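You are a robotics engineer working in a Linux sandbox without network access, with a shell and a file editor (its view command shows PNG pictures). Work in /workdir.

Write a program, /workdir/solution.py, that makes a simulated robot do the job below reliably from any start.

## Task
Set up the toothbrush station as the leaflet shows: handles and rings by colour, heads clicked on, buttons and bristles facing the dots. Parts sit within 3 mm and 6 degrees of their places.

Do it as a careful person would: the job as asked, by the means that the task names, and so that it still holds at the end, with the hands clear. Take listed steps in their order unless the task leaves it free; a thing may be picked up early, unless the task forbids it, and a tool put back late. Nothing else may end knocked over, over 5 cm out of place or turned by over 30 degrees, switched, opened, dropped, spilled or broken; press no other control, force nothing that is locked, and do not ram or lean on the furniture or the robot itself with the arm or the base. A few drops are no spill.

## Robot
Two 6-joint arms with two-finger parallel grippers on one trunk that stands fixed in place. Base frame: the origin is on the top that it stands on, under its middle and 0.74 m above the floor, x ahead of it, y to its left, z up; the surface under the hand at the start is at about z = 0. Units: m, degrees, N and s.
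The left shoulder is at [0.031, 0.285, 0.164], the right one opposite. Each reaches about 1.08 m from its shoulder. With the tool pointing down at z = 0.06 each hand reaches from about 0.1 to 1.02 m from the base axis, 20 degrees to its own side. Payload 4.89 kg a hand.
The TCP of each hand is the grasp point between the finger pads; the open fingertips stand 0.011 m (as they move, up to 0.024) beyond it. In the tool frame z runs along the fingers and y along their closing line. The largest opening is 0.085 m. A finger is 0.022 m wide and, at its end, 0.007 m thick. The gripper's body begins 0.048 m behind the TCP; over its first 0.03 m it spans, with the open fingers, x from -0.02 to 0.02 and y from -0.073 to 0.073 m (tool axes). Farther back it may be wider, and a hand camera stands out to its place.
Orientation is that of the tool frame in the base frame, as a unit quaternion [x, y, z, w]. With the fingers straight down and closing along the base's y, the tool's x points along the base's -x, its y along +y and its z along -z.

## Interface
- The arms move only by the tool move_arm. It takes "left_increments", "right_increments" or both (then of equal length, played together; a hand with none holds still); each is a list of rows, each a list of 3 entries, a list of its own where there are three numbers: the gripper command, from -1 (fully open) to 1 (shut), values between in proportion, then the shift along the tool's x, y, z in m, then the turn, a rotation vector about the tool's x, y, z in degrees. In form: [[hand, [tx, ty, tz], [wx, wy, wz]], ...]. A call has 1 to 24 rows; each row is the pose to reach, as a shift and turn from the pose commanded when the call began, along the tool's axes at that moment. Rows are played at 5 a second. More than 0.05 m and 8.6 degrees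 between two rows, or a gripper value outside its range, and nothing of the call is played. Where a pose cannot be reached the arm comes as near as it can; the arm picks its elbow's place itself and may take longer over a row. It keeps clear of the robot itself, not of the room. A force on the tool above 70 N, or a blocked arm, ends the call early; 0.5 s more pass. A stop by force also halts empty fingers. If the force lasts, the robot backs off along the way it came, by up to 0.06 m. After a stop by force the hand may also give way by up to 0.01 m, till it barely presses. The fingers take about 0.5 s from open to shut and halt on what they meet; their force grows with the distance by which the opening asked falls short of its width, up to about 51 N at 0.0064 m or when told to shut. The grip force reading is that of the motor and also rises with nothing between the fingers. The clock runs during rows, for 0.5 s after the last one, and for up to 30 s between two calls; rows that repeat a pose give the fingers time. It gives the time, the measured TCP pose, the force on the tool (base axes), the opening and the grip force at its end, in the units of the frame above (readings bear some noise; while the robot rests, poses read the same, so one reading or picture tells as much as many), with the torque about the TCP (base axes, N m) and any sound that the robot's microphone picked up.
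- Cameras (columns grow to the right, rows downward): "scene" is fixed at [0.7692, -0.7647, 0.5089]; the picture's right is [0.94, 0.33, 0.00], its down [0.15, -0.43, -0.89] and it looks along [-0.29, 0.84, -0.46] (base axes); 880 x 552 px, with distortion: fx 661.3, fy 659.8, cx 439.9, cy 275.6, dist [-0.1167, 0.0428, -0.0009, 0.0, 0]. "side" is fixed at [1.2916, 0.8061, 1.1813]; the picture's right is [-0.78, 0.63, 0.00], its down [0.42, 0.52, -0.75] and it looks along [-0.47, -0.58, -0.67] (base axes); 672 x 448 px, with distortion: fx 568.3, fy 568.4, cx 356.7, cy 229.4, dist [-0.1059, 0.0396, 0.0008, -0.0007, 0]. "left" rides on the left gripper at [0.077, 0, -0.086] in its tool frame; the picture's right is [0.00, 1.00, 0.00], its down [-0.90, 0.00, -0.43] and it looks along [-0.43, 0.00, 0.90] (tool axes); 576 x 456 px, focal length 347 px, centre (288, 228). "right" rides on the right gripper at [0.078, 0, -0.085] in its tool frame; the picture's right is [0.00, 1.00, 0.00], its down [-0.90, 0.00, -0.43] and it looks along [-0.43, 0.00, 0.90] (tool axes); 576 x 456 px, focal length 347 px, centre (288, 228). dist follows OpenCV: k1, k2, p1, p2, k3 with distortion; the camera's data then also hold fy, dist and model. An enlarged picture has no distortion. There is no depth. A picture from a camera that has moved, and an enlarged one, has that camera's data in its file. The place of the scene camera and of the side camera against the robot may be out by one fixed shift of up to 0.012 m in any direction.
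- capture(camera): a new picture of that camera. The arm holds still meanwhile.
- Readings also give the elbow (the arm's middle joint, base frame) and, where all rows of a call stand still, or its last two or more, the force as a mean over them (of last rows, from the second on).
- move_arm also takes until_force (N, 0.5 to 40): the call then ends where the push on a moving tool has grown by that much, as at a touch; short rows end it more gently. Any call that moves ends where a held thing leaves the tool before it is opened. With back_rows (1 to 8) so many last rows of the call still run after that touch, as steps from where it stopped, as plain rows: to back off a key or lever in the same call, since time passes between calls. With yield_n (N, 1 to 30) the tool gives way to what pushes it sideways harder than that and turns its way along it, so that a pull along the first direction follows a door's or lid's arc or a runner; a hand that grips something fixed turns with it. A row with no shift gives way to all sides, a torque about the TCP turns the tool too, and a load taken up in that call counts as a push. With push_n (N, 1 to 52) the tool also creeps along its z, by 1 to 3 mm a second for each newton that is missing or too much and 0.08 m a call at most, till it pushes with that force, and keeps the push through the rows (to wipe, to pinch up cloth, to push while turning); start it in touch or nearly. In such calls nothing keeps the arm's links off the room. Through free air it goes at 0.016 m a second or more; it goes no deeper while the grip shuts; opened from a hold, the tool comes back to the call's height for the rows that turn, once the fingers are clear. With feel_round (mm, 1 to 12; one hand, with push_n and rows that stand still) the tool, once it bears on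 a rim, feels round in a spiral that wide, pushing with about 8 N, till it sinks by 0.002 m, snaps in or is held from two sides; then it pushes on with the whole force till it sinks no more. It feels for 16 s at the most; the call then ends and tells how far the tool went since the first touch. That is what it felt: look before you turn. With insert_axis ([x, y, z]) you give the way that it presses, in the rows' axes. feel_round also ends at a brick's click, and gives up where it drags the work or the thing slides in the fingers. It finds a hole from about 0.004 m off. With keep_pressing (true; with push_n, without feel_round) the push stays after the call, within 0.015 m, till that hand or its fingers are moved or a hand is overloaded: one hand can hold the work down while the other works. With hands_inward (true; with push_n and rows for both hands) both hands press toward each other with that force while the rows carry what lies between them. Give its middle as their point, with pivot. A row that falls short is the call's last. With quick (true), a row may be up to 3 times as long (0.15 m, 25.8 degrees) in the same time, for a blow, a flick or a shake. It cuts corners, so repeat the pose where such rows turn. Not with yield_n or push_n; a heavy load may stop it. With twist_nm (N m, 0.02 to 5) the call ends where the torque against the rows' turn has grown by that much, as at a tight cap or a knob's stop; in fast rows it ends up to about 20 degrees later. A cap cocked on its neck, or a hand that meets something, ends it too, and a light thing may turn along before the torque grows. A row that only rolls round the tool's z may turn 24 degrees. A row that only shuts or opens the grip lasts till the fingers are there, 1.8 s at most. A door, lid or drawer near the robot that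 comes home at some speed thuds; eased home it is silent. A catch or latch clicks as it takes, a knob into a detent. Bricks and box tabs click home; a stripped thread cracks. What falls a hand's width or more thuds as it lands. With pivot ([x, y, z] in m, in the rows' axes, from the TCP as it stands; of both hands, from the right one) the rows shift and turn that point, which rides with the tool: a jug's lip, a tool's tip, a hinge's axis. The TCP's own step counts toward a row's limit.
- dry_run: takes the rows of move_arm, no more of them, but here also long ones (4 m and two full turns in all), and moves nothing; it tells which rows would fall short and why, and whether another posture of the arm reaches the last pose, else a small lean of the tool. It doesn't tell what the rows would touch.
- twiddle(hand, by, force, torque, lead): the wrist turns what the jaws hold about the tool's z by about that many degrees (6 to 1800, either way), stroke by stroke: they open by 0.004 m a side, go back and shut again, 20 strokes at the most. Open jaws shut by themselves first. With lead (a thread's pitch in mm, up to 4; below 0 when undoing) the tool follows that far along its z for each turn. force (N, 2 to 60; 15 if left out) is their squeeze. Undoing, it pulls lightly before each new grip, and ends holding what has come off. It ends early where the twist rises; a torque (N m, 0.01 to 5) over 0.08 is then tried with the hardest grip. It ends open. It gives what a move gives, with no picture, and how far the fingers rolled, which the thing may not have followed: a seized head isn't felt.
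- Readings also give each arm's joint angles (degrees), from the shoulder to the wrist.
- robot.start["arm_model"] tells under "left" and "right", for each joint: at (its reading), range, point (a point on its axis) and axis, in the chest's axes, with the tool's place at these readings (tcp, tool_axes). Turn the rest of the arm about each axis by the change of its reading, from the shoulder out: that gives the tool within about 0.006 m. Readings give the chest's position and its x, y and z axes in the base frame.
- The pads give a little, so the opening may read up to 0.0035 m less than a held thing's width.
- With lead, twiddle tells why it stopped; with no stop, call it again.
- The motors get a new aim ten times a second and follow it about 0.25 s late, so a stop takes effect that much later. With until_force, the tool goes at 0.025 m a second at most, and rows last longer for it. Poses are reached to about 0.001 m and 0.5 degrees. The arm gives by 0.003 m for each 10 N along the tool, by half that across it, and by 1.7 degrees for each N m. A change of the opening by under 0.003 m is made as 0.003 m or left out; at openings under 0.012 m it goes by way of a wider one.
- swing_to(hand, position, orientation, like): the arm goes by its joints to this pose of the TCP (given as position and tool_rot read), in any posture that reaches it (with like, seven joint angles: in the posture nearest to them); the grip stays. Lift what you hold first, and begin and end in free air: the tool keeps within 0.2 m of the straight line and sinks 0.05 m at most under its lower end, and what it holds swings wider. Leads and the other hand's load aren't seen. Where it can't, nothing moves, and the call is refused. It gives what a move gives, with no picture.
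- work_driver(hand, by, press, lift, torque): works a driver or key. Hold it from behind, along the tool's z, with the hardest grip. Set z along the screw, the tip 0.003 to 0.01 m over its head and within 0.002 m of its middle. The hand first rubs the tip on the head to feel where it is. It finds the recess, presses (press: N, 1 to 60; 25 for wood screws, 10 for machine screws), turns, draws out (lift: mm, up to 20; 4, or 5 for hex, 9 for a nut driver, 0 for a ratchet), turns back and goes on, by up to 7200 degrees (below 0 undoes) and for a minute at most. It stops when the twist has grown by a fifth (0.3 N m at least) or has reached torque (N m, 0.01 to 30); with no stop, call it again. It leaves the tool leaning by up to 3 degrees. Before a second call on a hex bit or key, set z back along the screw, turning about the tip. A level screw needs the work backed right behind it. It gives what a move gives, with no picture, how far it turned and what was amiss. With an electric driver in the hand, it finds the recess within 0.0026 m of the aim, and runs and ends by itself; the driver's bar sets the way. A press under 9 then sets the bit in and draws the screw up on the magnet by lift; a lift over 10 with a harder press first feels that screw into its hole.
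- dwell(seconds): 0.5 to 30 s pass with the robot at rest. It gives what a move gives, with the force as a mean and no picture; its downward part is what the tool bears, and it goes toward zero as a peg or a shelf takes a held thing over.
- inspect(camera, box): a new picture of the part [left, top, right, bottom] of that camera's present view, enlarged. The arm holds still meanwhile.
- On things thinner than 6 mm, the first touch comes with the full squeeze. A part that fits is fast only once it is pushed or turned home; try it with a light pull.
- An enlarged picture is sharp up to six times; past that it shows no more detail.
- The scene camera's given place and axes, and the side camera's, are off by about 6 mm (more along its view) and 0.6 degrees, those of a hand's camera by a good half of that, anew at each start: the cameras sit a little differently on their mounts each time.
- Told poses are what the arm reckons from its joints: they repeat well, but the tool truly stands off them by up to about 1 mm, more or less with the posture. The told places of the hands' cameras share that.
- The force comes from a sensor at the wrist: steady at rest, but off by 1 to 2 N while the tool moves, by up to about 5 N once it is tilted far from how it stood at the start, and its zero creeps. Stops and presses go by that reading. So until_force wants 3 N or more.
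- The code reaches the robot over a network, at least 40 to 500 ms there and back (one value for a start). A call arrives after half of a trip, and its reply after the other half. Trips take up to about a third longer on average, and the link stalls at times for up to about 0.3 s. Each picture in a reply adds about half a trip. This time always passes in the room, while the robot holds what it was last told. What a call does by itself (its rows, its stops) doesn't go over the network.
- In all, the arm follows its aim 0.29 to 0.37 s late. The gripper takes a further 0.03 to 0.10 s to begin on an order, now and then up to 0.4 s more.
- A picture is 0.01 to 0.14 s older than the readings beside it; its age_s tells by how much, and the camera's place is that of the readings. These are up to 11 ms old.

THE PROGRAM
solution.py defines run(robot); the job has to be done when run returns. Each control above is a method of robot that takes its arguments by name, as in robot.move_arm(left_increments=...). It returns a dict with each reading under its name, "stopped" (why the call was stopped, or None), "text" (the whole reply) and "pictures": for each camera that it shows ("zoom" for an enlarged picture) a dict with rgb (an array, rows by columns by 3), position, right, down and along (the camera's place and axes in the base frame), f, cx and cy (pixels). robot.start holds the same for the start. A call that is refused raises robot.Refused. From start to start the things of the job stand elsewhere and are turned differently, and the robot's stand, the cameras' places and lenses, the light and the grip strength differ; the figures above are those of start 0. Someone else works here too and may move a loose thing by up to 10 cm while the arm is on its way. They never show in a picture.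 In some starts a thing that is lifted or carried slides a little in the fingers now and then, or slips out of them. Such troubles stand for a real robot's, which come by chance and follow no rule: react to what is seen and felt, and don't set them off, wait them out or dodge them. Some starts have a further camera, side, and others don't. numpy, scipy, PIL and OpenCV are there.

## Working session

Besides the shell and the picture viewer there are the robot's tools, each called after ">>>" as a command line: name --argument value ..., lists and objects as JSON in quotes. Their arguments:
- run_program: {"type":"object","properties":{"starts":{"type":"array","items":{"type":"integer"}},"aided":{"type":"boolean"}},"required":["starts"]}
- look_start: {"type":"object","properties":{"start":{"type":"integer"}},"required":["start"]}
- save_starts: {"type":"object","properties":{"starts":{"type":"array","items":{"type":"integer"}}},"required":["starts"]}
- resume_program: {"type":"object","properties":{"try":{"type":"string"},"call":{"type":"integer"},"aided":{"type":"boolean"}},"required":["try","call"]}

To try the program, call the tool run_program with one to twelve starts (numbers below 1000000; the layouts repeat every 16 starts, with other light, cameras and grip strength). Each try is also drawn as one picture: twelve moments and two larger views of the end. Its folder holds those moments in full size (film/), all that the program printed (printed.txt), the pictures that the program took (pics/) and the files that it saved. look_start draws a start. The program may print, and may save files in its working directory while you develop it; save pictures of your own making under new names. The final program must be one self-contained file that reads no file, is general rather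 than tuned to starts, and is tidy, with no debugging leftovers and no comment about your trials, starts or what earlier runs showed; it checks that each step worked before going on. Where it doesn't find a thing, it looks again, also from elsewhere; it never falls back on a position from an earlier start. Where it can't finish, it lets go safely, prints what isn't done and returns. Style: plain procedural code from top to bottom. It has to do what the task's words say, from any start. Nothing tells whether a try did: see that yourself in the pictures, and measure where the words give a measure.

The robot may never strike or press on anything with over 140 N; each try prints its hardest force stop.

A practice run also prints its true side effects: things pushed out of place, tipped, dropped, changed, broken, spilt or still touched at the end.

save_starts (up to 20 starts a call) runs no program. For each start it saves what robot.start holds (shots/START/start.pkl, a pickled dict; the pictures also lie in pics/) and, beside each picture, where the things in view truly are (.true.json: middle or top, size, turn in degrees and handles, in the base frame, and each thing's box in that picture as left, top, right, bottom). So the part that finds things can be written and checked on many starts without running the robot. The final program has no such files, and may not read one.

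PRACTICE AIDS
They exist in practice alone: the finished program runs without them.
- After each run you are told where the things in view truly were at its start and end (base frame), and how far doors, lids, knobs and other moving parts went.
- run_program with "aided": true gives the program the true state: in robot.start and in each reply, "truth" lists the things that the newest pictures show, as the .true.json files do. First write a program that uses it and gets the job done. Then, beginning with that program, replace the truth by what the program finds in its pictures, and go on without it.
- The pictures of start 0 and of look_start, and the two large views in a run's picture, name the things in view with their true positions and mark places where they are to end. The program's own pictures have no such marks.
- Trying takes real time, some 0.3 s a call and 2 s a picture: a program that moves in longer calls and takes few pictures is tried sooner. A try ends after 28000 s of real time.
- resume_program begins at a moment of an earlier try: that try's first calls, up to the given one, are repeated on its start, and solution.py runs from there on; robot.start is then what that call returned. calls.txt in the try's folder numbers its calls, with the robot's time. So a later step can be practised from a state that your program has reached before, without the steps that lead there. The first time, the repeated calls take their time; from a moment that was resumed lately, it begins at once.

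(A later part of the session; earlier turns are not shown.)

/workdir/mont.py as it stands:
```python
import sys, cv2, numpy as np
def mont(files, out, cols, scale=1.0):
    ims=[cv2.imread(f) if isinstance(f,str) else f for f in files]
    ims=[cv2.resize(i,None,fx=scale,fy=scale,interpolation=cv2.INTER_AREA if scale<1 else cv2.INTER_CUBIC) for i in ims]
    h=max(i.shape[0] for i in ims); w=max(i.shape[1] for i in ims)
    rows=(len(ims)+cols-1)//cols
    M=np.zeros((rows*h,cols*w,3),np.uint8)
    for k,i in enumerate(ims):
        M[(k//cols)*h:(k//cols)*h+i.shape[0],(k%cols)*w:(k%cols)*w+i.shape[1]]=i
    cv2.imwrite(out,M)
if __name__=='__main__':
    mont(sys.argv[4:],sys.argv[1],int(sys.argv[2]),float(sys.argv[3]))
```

View /workdir/m1.png

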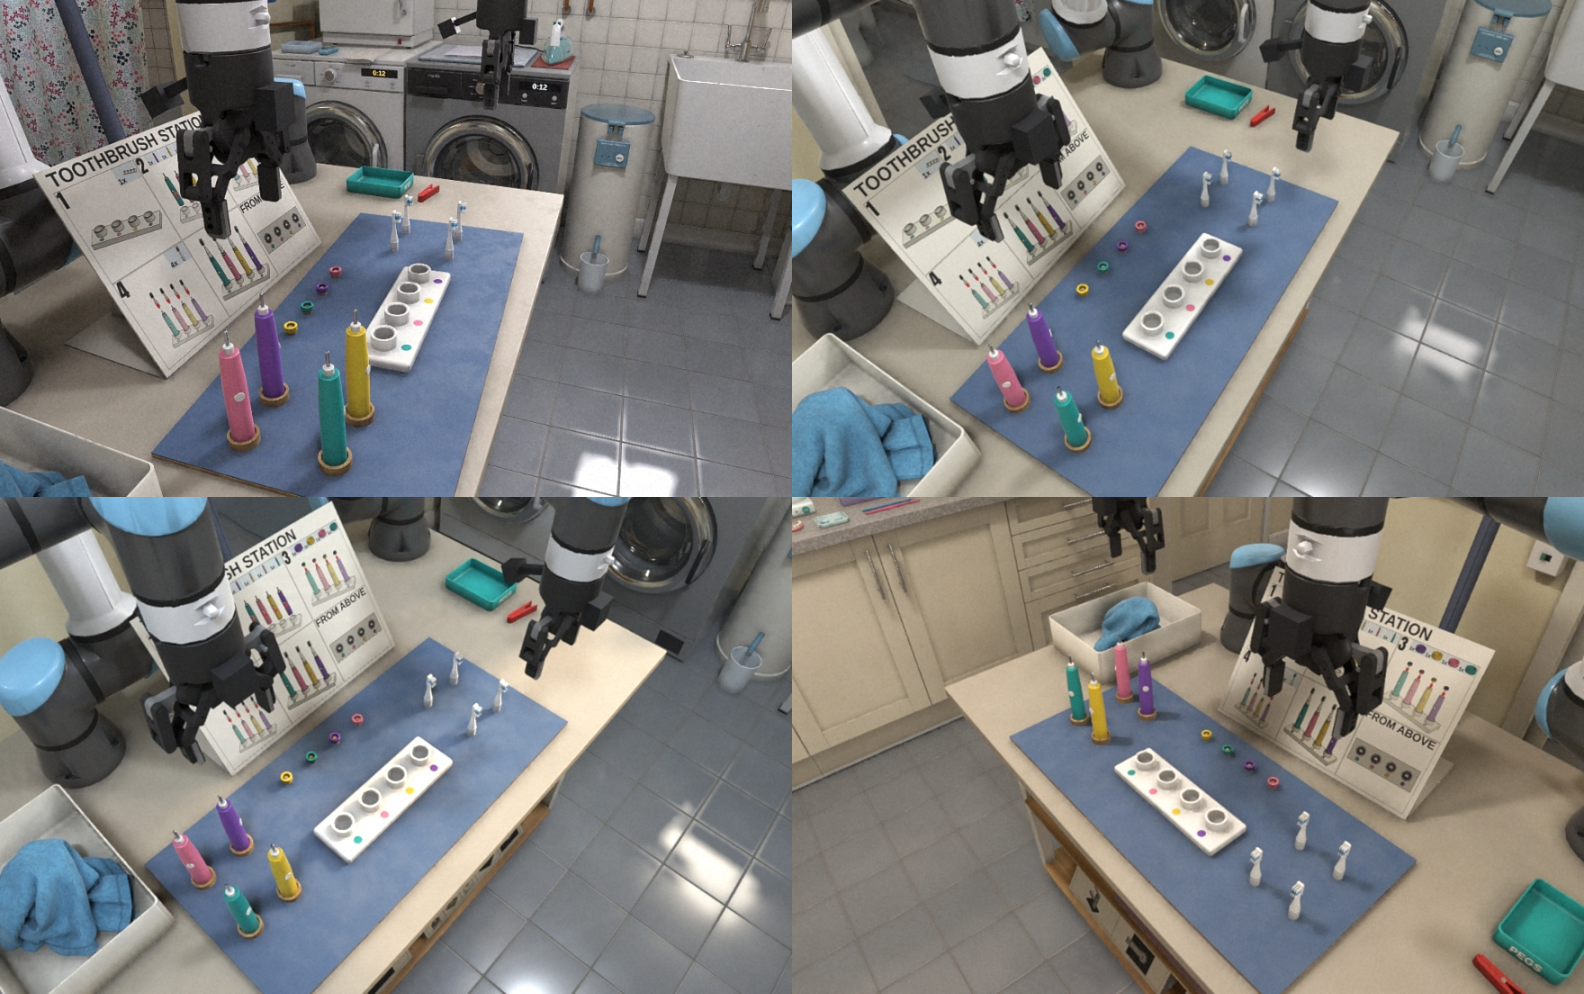

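View /workdir/m2.png

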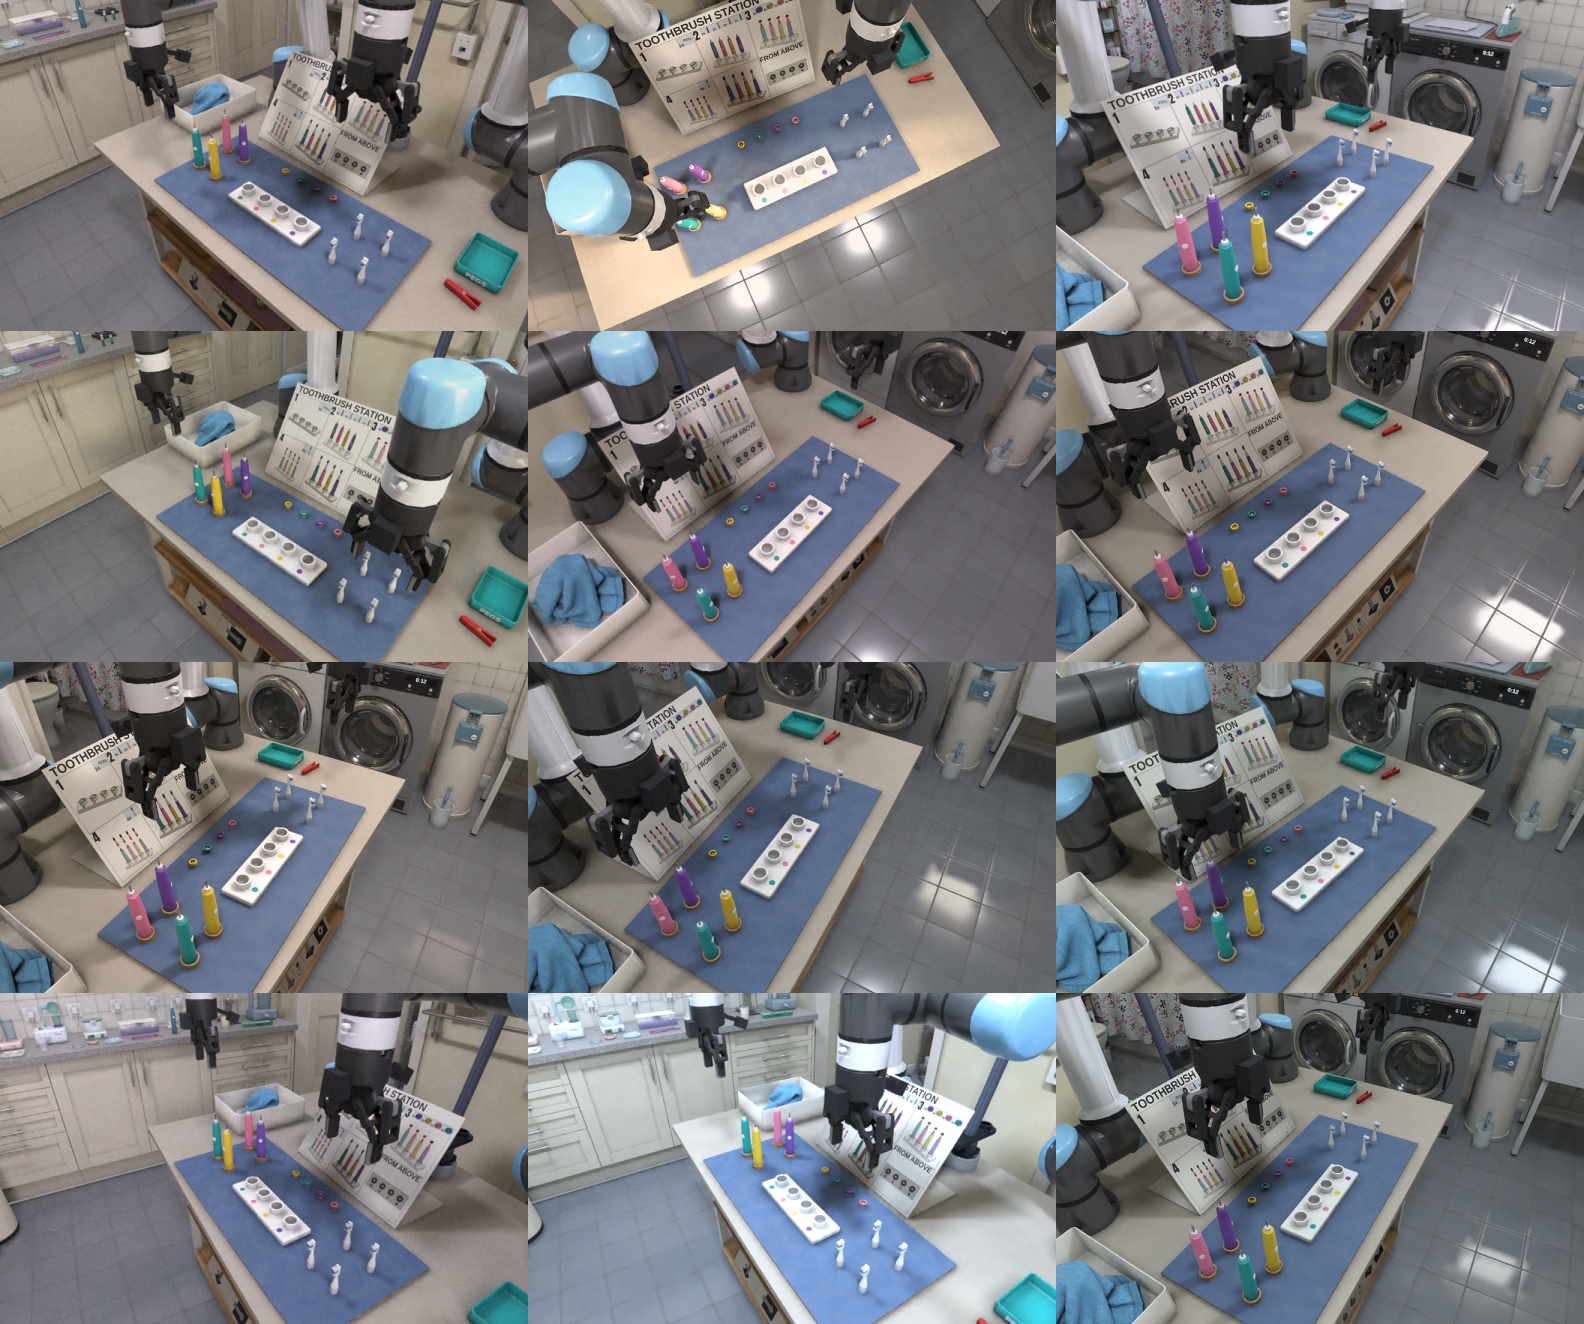

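```bash
cd /workdir; cat > lib.py <<'E'
import numpy as np, cv2
from scipy.spatial.transform import Rotation as Rot

def pose(s, hand):
    return np.array(s[hand+'_position'], float), Rot.from_quat(s[hand+'_tool_rot'])

def tool(yaw=0., pitch=0.):
    # pitch>0: fingers lean toward +x (in the yawed frame)
    return Rot.from_euler('z', yaw, degrees=True)*Rot.from_euler('y', -pitch, degrees=True)*Rot.from_quat([0,1,0,0])

def go(robot, s, hand, p, R, g=-1, step=0.04, astep=8, **kw):
    while True:
        p0,R0=pose(s,hand)
        d=R0.inv().apply(np.array(p)-p0); w=np.degrees((R0.inv()*R).as_rotvec())
        n=max(1,int(np.ceil(max(np.linalg.norm(d)/step,np.linalg.norm(w)/astep))))
        rows=[[g,(d*(k+1)/n).tolist(),(w*(k+1)/n).tolist()] for k in range(min(n,24))]
        s=robot.move_arm(**{hand+'_increments':rows},**kw)
        if n<=24 or s['stopped']: return s
E
cat lib.py > solution.py; cat >> solution.py <<'E'
def run(robot):
    s=robot.start
    s=go(robot,s,'right',[0.55,-0.40,0.35],tool())
    print(s['text']); print(s.keys(), s['pictures'].keys())
    s=go(robot,s,'left',[0.55,0.30,0.35],tool())
    s=robot.capture(camera='scene')
    print(s['text']); print(s.keys())
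    s=robot.inspect(camera='scene',box=[190,0,500,230])
    print(s['text']); print({k:v for k,v in s['pictures']['zoom'].items() if k!='rgb'}, s['pictures']['zoom']['rgb'].shape)
    s=go(robot,s,'left',[0.50,-0.10,0.35],tool(0,-40))
    s=robot.capture(camera='left')
    s=go(robot,s,'left',[0.50,-0.10,0.25],tool(0,-65))
    s=robot.capture(camera='left')
    print(s['text'])
E
```

```text
(no output)
```

>>> run_program --starts '[5]' --aided true

```text
start 5: the program crashed; ended at 4 s after 4 calls; force stops 0; side effects: none; picture: runs/002_start5/film.png
truly, at the start (base frame, m): charging stand middle [0.542, -0.086, 0.025], turned 91.0 degrees; toothbrush handle middle [0.55, -0.375, 0.084], turned 116.0 degrees; marker ring middle [0.397, -0.116, 0.018], turned 91.0 degrees; toothbrush handle middle [0.44, -0.377, 0.084], turned 51.0 degrees; marker ring middle [0.396, -0.004, 0.018], turned 91.0 degrees; toothbrush handle middle [0.549, -0.3, 0.084], turned 91.0 degrees; marker ring middle [0.398, -0.172, 0.018], turned 91.0 degrees; toothbrush handle middle [0.439, -0.302, 0.084], turned 146.0 degrees; marker ring middle [0.396, -0.06, 0.018], turned 91.0 degrees; brush head middle [0.561, 0.115, 0.047], turned 91.0 degrees; brush head middle [0.561, 0.19, 0.047], turned 91.0 degrees; brush head middle [0.461, 0.114, 0.047], turned 91.0 degrees; brush head middle [0.461, 0.189, 0.047], turned 91.0 degrees; blue work board middle [0.512, -0.086, 0.01], turned 91.0 degrees; leaflet middle [0.202, -0.104, 0.133], turned 90.0 degrees
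truly, at the end (base frame, m): charging stand middle [0.542, -0.086, 0.025], turned 91.0 degrees; toothbrush handle middle [0.55, -0.375, 0.084], turned 116.0 degrees; marker ring middle [0.397, -0.116, 0.018], turned 91.0 degrees; toothbrush handle middle [0.44, -0.377, 0.084], turned 51.0 degrees; marker ring middle [0.396, -0.004, 0.018], turned 91.0 degrees; toothbrush handle middle [0.549, -0.3, 0.084], turned 91.0 degrees; marker ring middle [0.398, -0.172, 0.018], turned 91.0 degrees; toothbrush handle middle [0.439, -0.302, 0.084], turned 146.0 degrees; marker ring middle [0.396, -0.06, 0.018], turned 91.0 degrees; brush head middle [0.561, 0.115, 0.047], turned 91.0 degrees; brush head middle [0.561, 0.19, 0.047], turned 91.0 degrees; brush head middle [0.461, 0.114, 0.047], turned 91.0 degrees; brush head middle [0.461, 0.189, 0.047], turned 91.0 degrees; peg middle [0.425, 0.4, 0.008], turned 80.0 degrees; peg tray middle [0.31, 0.41, 0.015], turned 90.0 degrees; blue pyjama top middle [0.291, -0.592, 0.036], its own corners (two of the hem, then the upper outer ends) [[0.296, -0.671, 0.005], [0.286, -0.599, 0.005], [0.389, -0.543, 0.005], [0.214, -0.647, 0.005]], the middle of its top edge [0.312, -0.508, 0.009], 20% lying open
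time: 1.4
left_position: [0.4659, 0.0904, 0.3536]
left_tool_rot: [0.0, 1.0, 0.0, 0.0]
left_contact_force: [0.0, -0.1, 0.4]
left_ft_torque: [0.0, 0.0, 0.0]
left_width: 0.0851
left_finger_force: 0.1
left_joint angles: [24.2, 1.8, 0.0, 87.1, 88.9, 90.0, 24.2]
left_elbow: [0.069, 0.408, 0.5891]
right_position: [0.5498, -0.4, 0.3501]
right_tool_rot: [0.0, 1.0, 0.001, 0.001]
right_contact_force: [-0.2, -0.3, -0.9]
right_ft_torque: [0.05, -0.02, 0.01]
right_width: 0.0851
right_finger_force: 0.1
right_joint angles: [-13.6, -2.8, 0.0, 92.3, 89.5, 89.9, -13.6]
right_elbow: [0.042, -0.4079, 0.5892]
right joints allow a turn about the tool's z of: [180.0, -160.0]
chest position: [0.0, -0.0001, 0.1639]
chest axes: [[1.0, -0.0001, 0.0], [0.0001, 1.0, 0.0], [0.0, 0.0, 1.0]]
dict_keys(['stopped', 'text', 'time', 'left_position', 'left_tool_rot', 'left_contact_force', 'left_ft_torque', 'left_width', 'left_finger_force', 'left_joint angles', 'left_elbow', 'right_position', 'right_tool_rot', 'right_contact_force', 'right_ft_torque', 'right_width', 'right_finger_force', 'right_joint angles', 'right_elbow', "right joints allow a turn about the tool's z of", 'chest position', 'chest axes', 'truth', 'pictures']) dict_keys([])
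taken
dict_keys(['stopped', 'text', 'taken', 'truth', 'pictures'])
2.26 times; it has an f, cx and cy of its own
{'position': array([ 0.7165, -0.154 ,  0.9489]), 'right': array([0.416 , 0.9094, 0.    ]), 'down': array([ 0.8853, -0.405 , -0.2284]), 'along': array([-0.2077,  0.095 , -0.9736]), 'f': 1297.3, 'cx': 665.3, 'cy': 651.6, 'age_s': 0.023} (548, 880, 3)
Traceback (most recent call last):
  File "solution.py", line 28, in run
    s=go(robot,s,'left',[0.50,-0.10,0.35],tool(0,-40))
  File "solution.py", line 13, in go
    p0,R0=pose(s,hand)
          ~~~~^^^^^^^^
  File "solution.py", line 5, in pose
    return np.array(s[hand+'_position'], float), Rot.from_quat(s[hand+'_tool_rot'])
                    ~^^^^^^^^^^^^^^^^^^
KeyError: 'left_position'
```

```bash
cd /workdir; cat lib.py > solution.py; cat >> solution.py <<'E'
def run(robot):
    s=robot.start
    s=go(robot,s,'right',[0.55,-0.45,0.35],tool())
    s=go(robot,s,'left',[0.60,-0.10,0.35],tool(0,-35))
    c=robot.capture(camera='left')
    s=go(robot,s,'left',[0.52,-0.10,0.30],tool(0,-65))
    c=robot.capture(camera='left')
    print(s['text'])
    for b in ([96,76,288,228],[288,76,480,228],[96,200,288,352],[288,200,480,352]):
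        c=robot.inspect(camera='left',box=b)
        print(c['text'])
E
ls runs/002_start5 runs/002_start5/pics; cat runs/002_start5/calls.txt
```

```text
runs/002_start5:
calls.txt
film
film.png
pics
printed.txt
solution.py

runs/002_start5/pics:
000_left.json
000_left.png
000_right.json
000_right.png
000_scene.json
000_scene.png
000_side.json
000_side.png
003_scene.json
003_scene.png
004_zoom.json
004_zoom.png
1 1.4 s move_arm
2 3.4 s move_arm
3 3.5 s capture
4 3.8 s inspect
```

>>> run_program --starts '[5]'

```text
start 5: the program ran to its end; ended at 6 s after 9 calls; force stops 0; side effects: none; picture: runs/003_start5/film.png
truly, at the start (base frame, m): charging stand middle [0.542, -0.086, 0.025], turned 91.0 degrees; toothbrush handle middle [0.55, -0.375, 0.084], turned 116.0 degrees; marker ring middle [0.397, -0.116, 0.018], turned 91.0 degrees; toothbrush handle middle [0.44, -0.377, 0.084], turned 51.0 degrees; marker ring middle [0.396, -0.004, 0.018], turned 91.0 degrees; toothbrush handle middle [0.549, -0.3, 0.084], turned 91.0 degrees; marker ring middle [0.398, -0.172, 0.018], turned 91.0 degrees; toothbrush handle middle [0.439, -0.302, 0.084], turned 146.0 degrees; marker ring middle [0.396, -0.06, 0.018], turned 91.0 degrees; brush head middle [0.561, 0.115, 0.047], turned 91.0 degrees; brush head middle [0.561, 0.19, 0.047], turned 91.0 degrees; brush head middle [0.461, 0.114, 0.047], turned 91.0 degrees; brush head middle [0.461, 0.189, 0.047], turned 91.0 degrees; blue work board middle [0.512, -0.086, 0.01], turned 91.0 degrees; leaflet middle [0.202, -0.104, 0.133], turned 90.0 degrees
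truly, at the end (base frame, m): charging stand middle [0.542, -0.086, 0.025], turned 91.0 degrees; toothbrush handle middle [0.55, -0.375, 0.084], turned 116.0 degrees; marker ring middle [0.397, -0.116, 0.018], turned 91.0 degrees; toothbrush handle middle [0.44, -0.377, 0.084], turned 51.0 degrees; marker ring middle [0.396, -0.004, 0.018], turned 91.0 degrees; toothbrush handle middle [0.549, -0.3, 0.084], turned 91.0 degrees; marker ring middle [0.398, -0.172, 0.018], turned 91.0 degrees; toothbrush handle middle [0.439, -0.302, 0.084], turned 146.0 degrees; marker ring middle [0.396, -0.06, 0.018], turned 91.0 degrees; brush head middle [0.561, 0.115, 0.047], turned 91.0 degrees; brush head middle [0.561, 0.19, 0.047], turned 91.0 degrees; brush head middle [0.461, 0.114, 0.047], turned 91.0 degrees; brush head middle [0.461, 0.189, 0.047], turned 91.0 degrees; blue work board middle [0.512, -0.086, 0.01], turned 91.0 degrees; blue pyjama top middle [0.291, -0.592, 0.036], its own corners (two of the hem, then the upper outer ends) [[0.296, -0.671, 0.005], [0.286, -0.599, 0.005], [0.389, -0.543, 0.005], [0.214, -0.647, 0.005]], the middle of its top edge [0.312, -0.508, 0.009], 20% lying open; washing tub middle [0.3, -0.595, 0.042], turned 0.0 degrees
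time: 4.9
left_position: [0.5691, -0.0614, 0.3482]
left_tool_rot: [0.001, 0.968, -0.003, -0.251]
left_contact_force: [0.5, 0.3, 0.5]
left_ft_torque: [-0.05, 0.03, 0.02]
left_width: 0.0851
left_finger_force: 0.0
left_joint angles: [27.7, 56.6, 0.0, 1.7, 32.2, 76.7, 24.5]
left_elbow: [0.3711, 0.249, 0.398]
left hand out of reach, approached as far as the arm can: row 1 (row 1: joint 3 at its end (1 is at the shoulder); short by 0.013 m and 6.0 degrees)
right_position: [0.55, -0.45, 0.3504]
right_tool_rot: [0.0, 1.0, 0.0, 0.0]
right_contact_force: [-0.4, 0.2, -0.6]
right_ft_torque: [-0.03, -0.06, 0.0]
right_width: 0.0851
right_finger_force: 0.1
right_joint angles: [-19.3, -2.6, 0.0, 92.1, 89.4, 90.0, -19.4]
right_elbow: [0.044, -0.4069, 0.5892]
left joints allow a turn about the tool's z of: [200.0, -150.0]
chest position: [0.0, -0.0001, 0.1639]
chest axes: [[1.0, 0.0, 0.0], [0.0, 1.0, 0.0], [0.0, 0.0, 1.0]]
3.00 times; it has an f, cx and cy of its own
3.00 times; it has an f, cx and cy of its own
3.00 times; it has an f, cx and cy of its own
3.00 times; it has an f, cx and cy of its own
```

```bash
cd /workdir; ls runs/003_start5/pics; python3 mont.py m1.png 2 1 runs/003_start5/pics/00[3-9]*.png
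```

```text
000_left.json
000_left.png
000_right.json
000_right.png
000_scene.json
000_scene.png
000_side.json
000_side.png
003_left.json
003_left.png
005_left.json
005_left.png
007_zoom.json
007_zoom.png
008_zoom.json
008_zoom.png
009_zoom.json
009_zoom.png
010_zoom.json
010_zoom.png
```

View /workdir/runs/002_start5/pics/004_zoom.png

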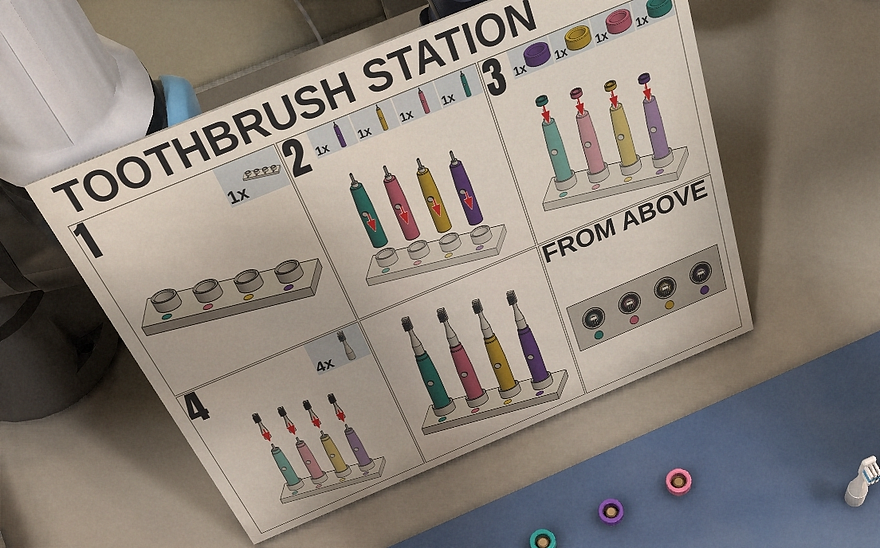

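View /workdir/m1.png

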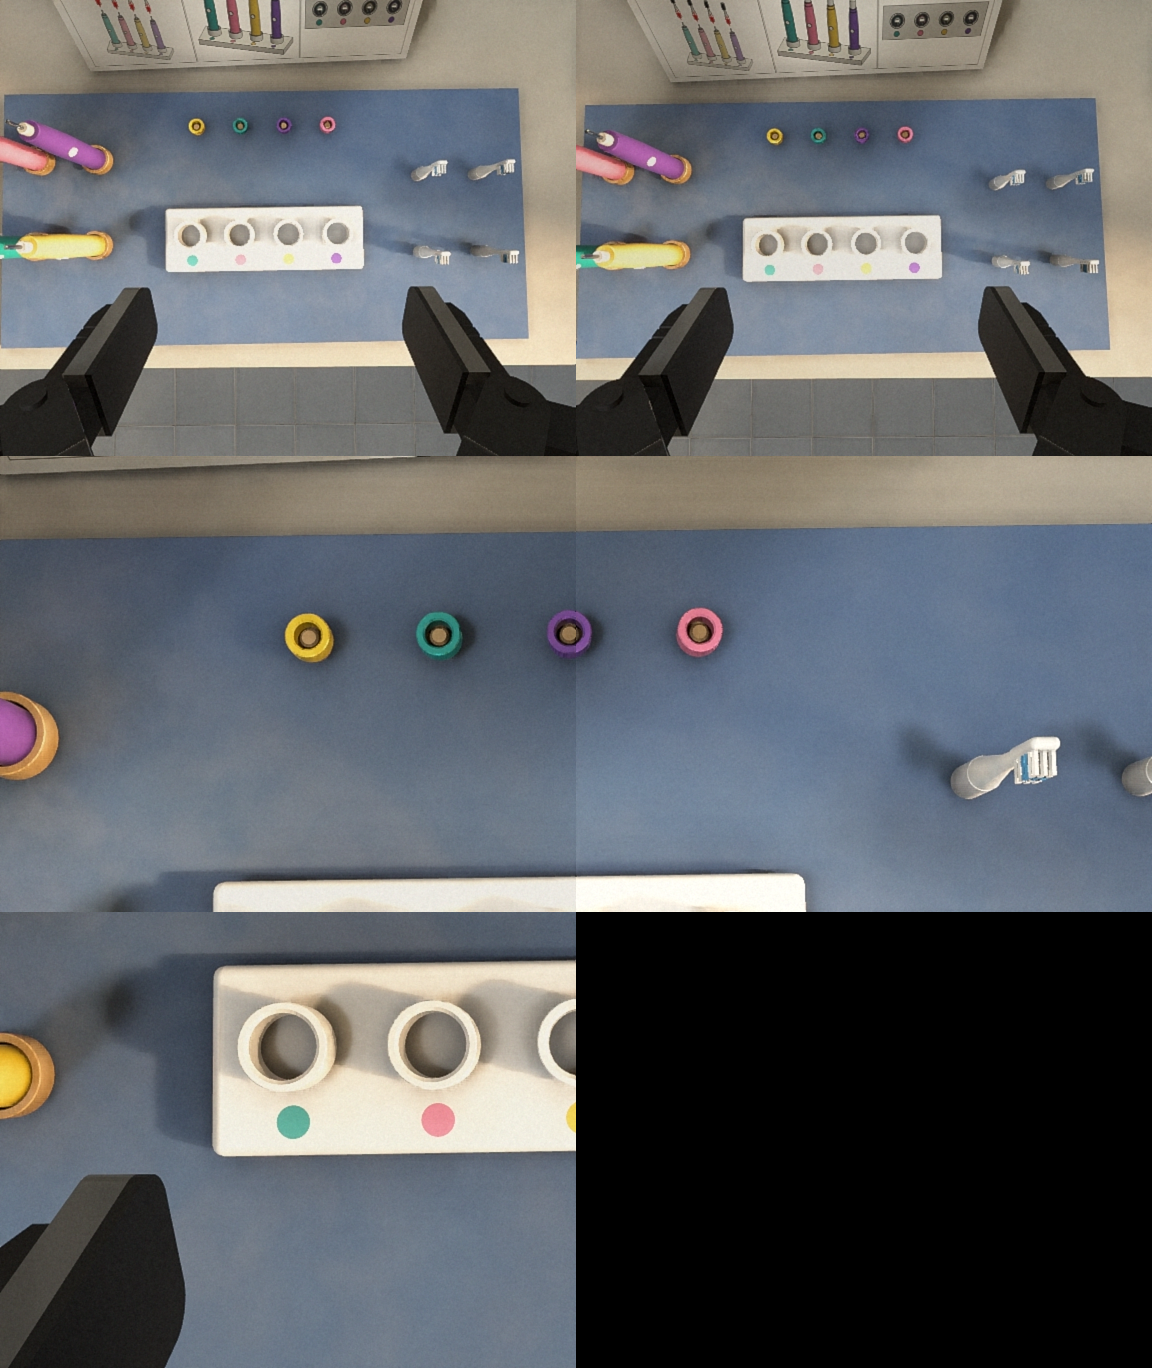

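```bash
cd /workdir; cat lib.py > solution.py; cat >> solution.py <<'E'
def proj(c,P):
    d=np.array(P)-c['position']
    z=d@c['along']
    return np.array([c['cx']+c['f']*(d@c['right'])/z, c['cy']+c['f']*(d@c['down'])/z])
def zoom(robot,cam,P,k=6):
    c=robot.capture(camera=cam)['pictures'][cam]
    u,v=proj(c,P); h,w=c['rgb'].shape[:2]
    bw,bh=w/k/2,h/k/2
    u=np.clip(u,bw,w-bw); v=np.clip(v,bh,h-bh)
    r=robot.inspect(camera=cam,box=[int(u-bw),int(v-bh),int(u+bw),int(v+bh)])
    return r
def run(robot):
    s=robot.start
    for P in ([0.56,-0.365,0.14],[0.451,-0.371,0.09],[0.56,-0.365,0.02],[0.4,-0.168,0.018],[0.551,0.125,0.047],[0.54,-0.15,0.03]):
        zoom(robot,'scene',P)
    s=go(robot,s,'right',[0.40,-0.33,0.28],tool())
    s=go(robot,s,'right',[0.42,-0.33,0.23],tool(0,15))
    zoom(robot,'right',[0.556,-0.29,0.15])
    zoom(robot,'right',[0.447,-0.296,0.15])
    s=go(robot,s,'left',[0.55,0.16,0.2],tool())
    s=go(robot,s,'left',[0.55,0.125,0.13],tool())
    zoom(robot,'left',[0.551,0.125,0.06],3)
    s=go(robot,s,'left',[0.55,0.25,0.2],tool(-90,0))
    s=go(robot,s,'left',[0.55,0.28,0.12],tool(-90,20))
    zoom(robot,'left',[0.548,0.2,0.047],2.5)
    print(s['text'])
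E
```

```text
(no output)
```

>>> run_program --starts '[0]'

```text
start 0: the program ran to its end; ended at 13 s after 26 calls; force stops 0; side effects: none; picture: runs/004_start0/film.png
truly, at the start (base frame, m): charging stand middle [0.54, -0.076, 0.025], turned 93.0 degrees; toothbrush handle middle [0.56, -0.365, 0.084], turned 118.0 degrees; marker ring middle [0.397, -0.112, 0.018], turned 93.0 degrees; toothbrush handle middle [0.451, -0.371, 0.084], turned 53.0 degrees; marker ring middle [0.391, -0.001, 0.018], turned 93.0 degrees; toothbrush handle middle [0.556, -0.29, 0.084], turned 93.0 degrees; marker ring middle [0.4, -0.168, 0.018], turned 93.0 degrees; toothbrush handle middle [0.447, -0.296, 0.084], turned 148.0 degrees; marker ring middle [0.394, -0.056, 0.018], turned 93.0 degrees; brush head middle [0.551, 0.125, 0.047], turned 93.0 degrees; brush head middle [0.548, 0.2, 0.047], turned 93.0 degrees; brush head middle [0.452, 0.12, 0.047], turned 93.0 degrees; brush head middle [0.448, 0.195, 0.047], turned 93.0 degrees; blue work board middle [0.51, -0.077, 0.01], turned 93.0 degrees; leaflet middle [0.207, -0.097, 0.133], turned 88.0 degrees; blue pyjama top middle [0.291, -0.592, 0.036], its own corners (two of the hem, then the upper outer ends) [[0.296, -0.671, 0.005], [0.286, -0.599, 0.005], [0.389, -0.543, 0.005], [0.214, -0.647, 0.005]], the middle of its top edge [0.312, -0.508, 0.009], 20% lying open
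truly, at the end (base frame, m): charging stand middle [0.54, -0.076, 0.025], turned 93.0 degrees; toothbrush handle middle [0.56, -0.365, 0.084], turned 118.0 degrees; marker ring middle [0.397, -0.112, 0.018], turned 93.0 degrees; toothbrush handle middle [0.451, -0.371, 0.084], turned 53.0 degrees; marker ring middle [0.391, -0.001, 0.018], turned 93.0 degrees; toothbrush handle middle [0.556, -0.29, 0.084], turned 93.0 degrees; marker ring middle [0.4, -0.168, 0.018], turned 93.0 degrees; toothbrush handle middle [0.447, -0.296, 0.084], turned 148.0 degrees; marker ring middle [0.394, -0.056, 0.018], turned 93.0 degrees; brush head middle [0.551, 0.125, 0.047], turned 93.0 degrees; brush head middle [0.548, 0.2, 0.047], turned 93.0 degrees; brush head middle [0.452, 0.12, 0.047], turned 93.0 degrees; brush head middle [0.448, 0.195, 0.047], turned 93.0 degrees; peg middle [0.425, 0.4, 0.008], turned 80.0 degrees; peg tray middle [0.31, 0.41, 0.015], turned 90.0 degrees; leaflet middle [0.207, -0.097, 0.133], turned 88.0 degrees
time: 13.0
left_position: [0.5501, 0.2798, 0.1203]
left_tool_rot: [0.696, 0.697, -0.121, 0.124]
left_contact_force: [0.5, -0.9, -0.9]
left_ft_torque: [0.08, 0.08, -0.03]
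left_width: 0.0853
left_finger_force: 0.0
left_joint angles: [-9.1, 7.8, 0.0, 118.4, 123.3, 70.2, -99.5]
left_elbow: [0.1181, 0.422, 0.5851]
right_position: [0.42, -0.3299, 0.2312]
right_tool_rot: [-0.003, 0.992, -0.001, 0.129]
right_contact_force: [-0.7, -0.1, 0.9]
right_ft_torque: [0.01, -0.07, -0.03]
right_width: 0.0853
right_finger_force: 0.0
right_joint angles: [-8.7, -27.1, 0.0, 132.2, 119.7, 87.8, -8.8]
right_elbow: [-0.1311, -0.384, 0.542]
left joints allow a turn about the tool's z of: [70.0, -270.0]
chest position: [-0.0, 0.0001, 0.1639]
chest axes: [[1.0, 0.0, 0.0], [0.0, 1.0, 0.0], [0.0, 0.0, 1.0]]
```

```bash
cd /workdir; ls runs/004_start0/pics/*zoom.png; z=(runs/004_start0/pics/*zoom.png); python3 mont.py m1.png 2 0.9 ${z[@]:0:6}; python3 mont.py m2.png 2 1.2 ${z[@]:6:4}
```

```text
runs/004_start0/pics/002_zoom.png
runs/004_start0/pics/004_zoom.png
runs/004_start0/pics/006_zoom.png
runs/004_start0/pics/008_zoom.png
runs/004_start0/pics/010_zoom.png
runs/004_start0/pics/012_zoom.png
runs/004_start0/pics/016_zoom.png
runs/004_start0/pics/018_zoom.png
runs/004_start0/pics/023_zoom.png
runs/004_start0/pics/028_zoom.png
```

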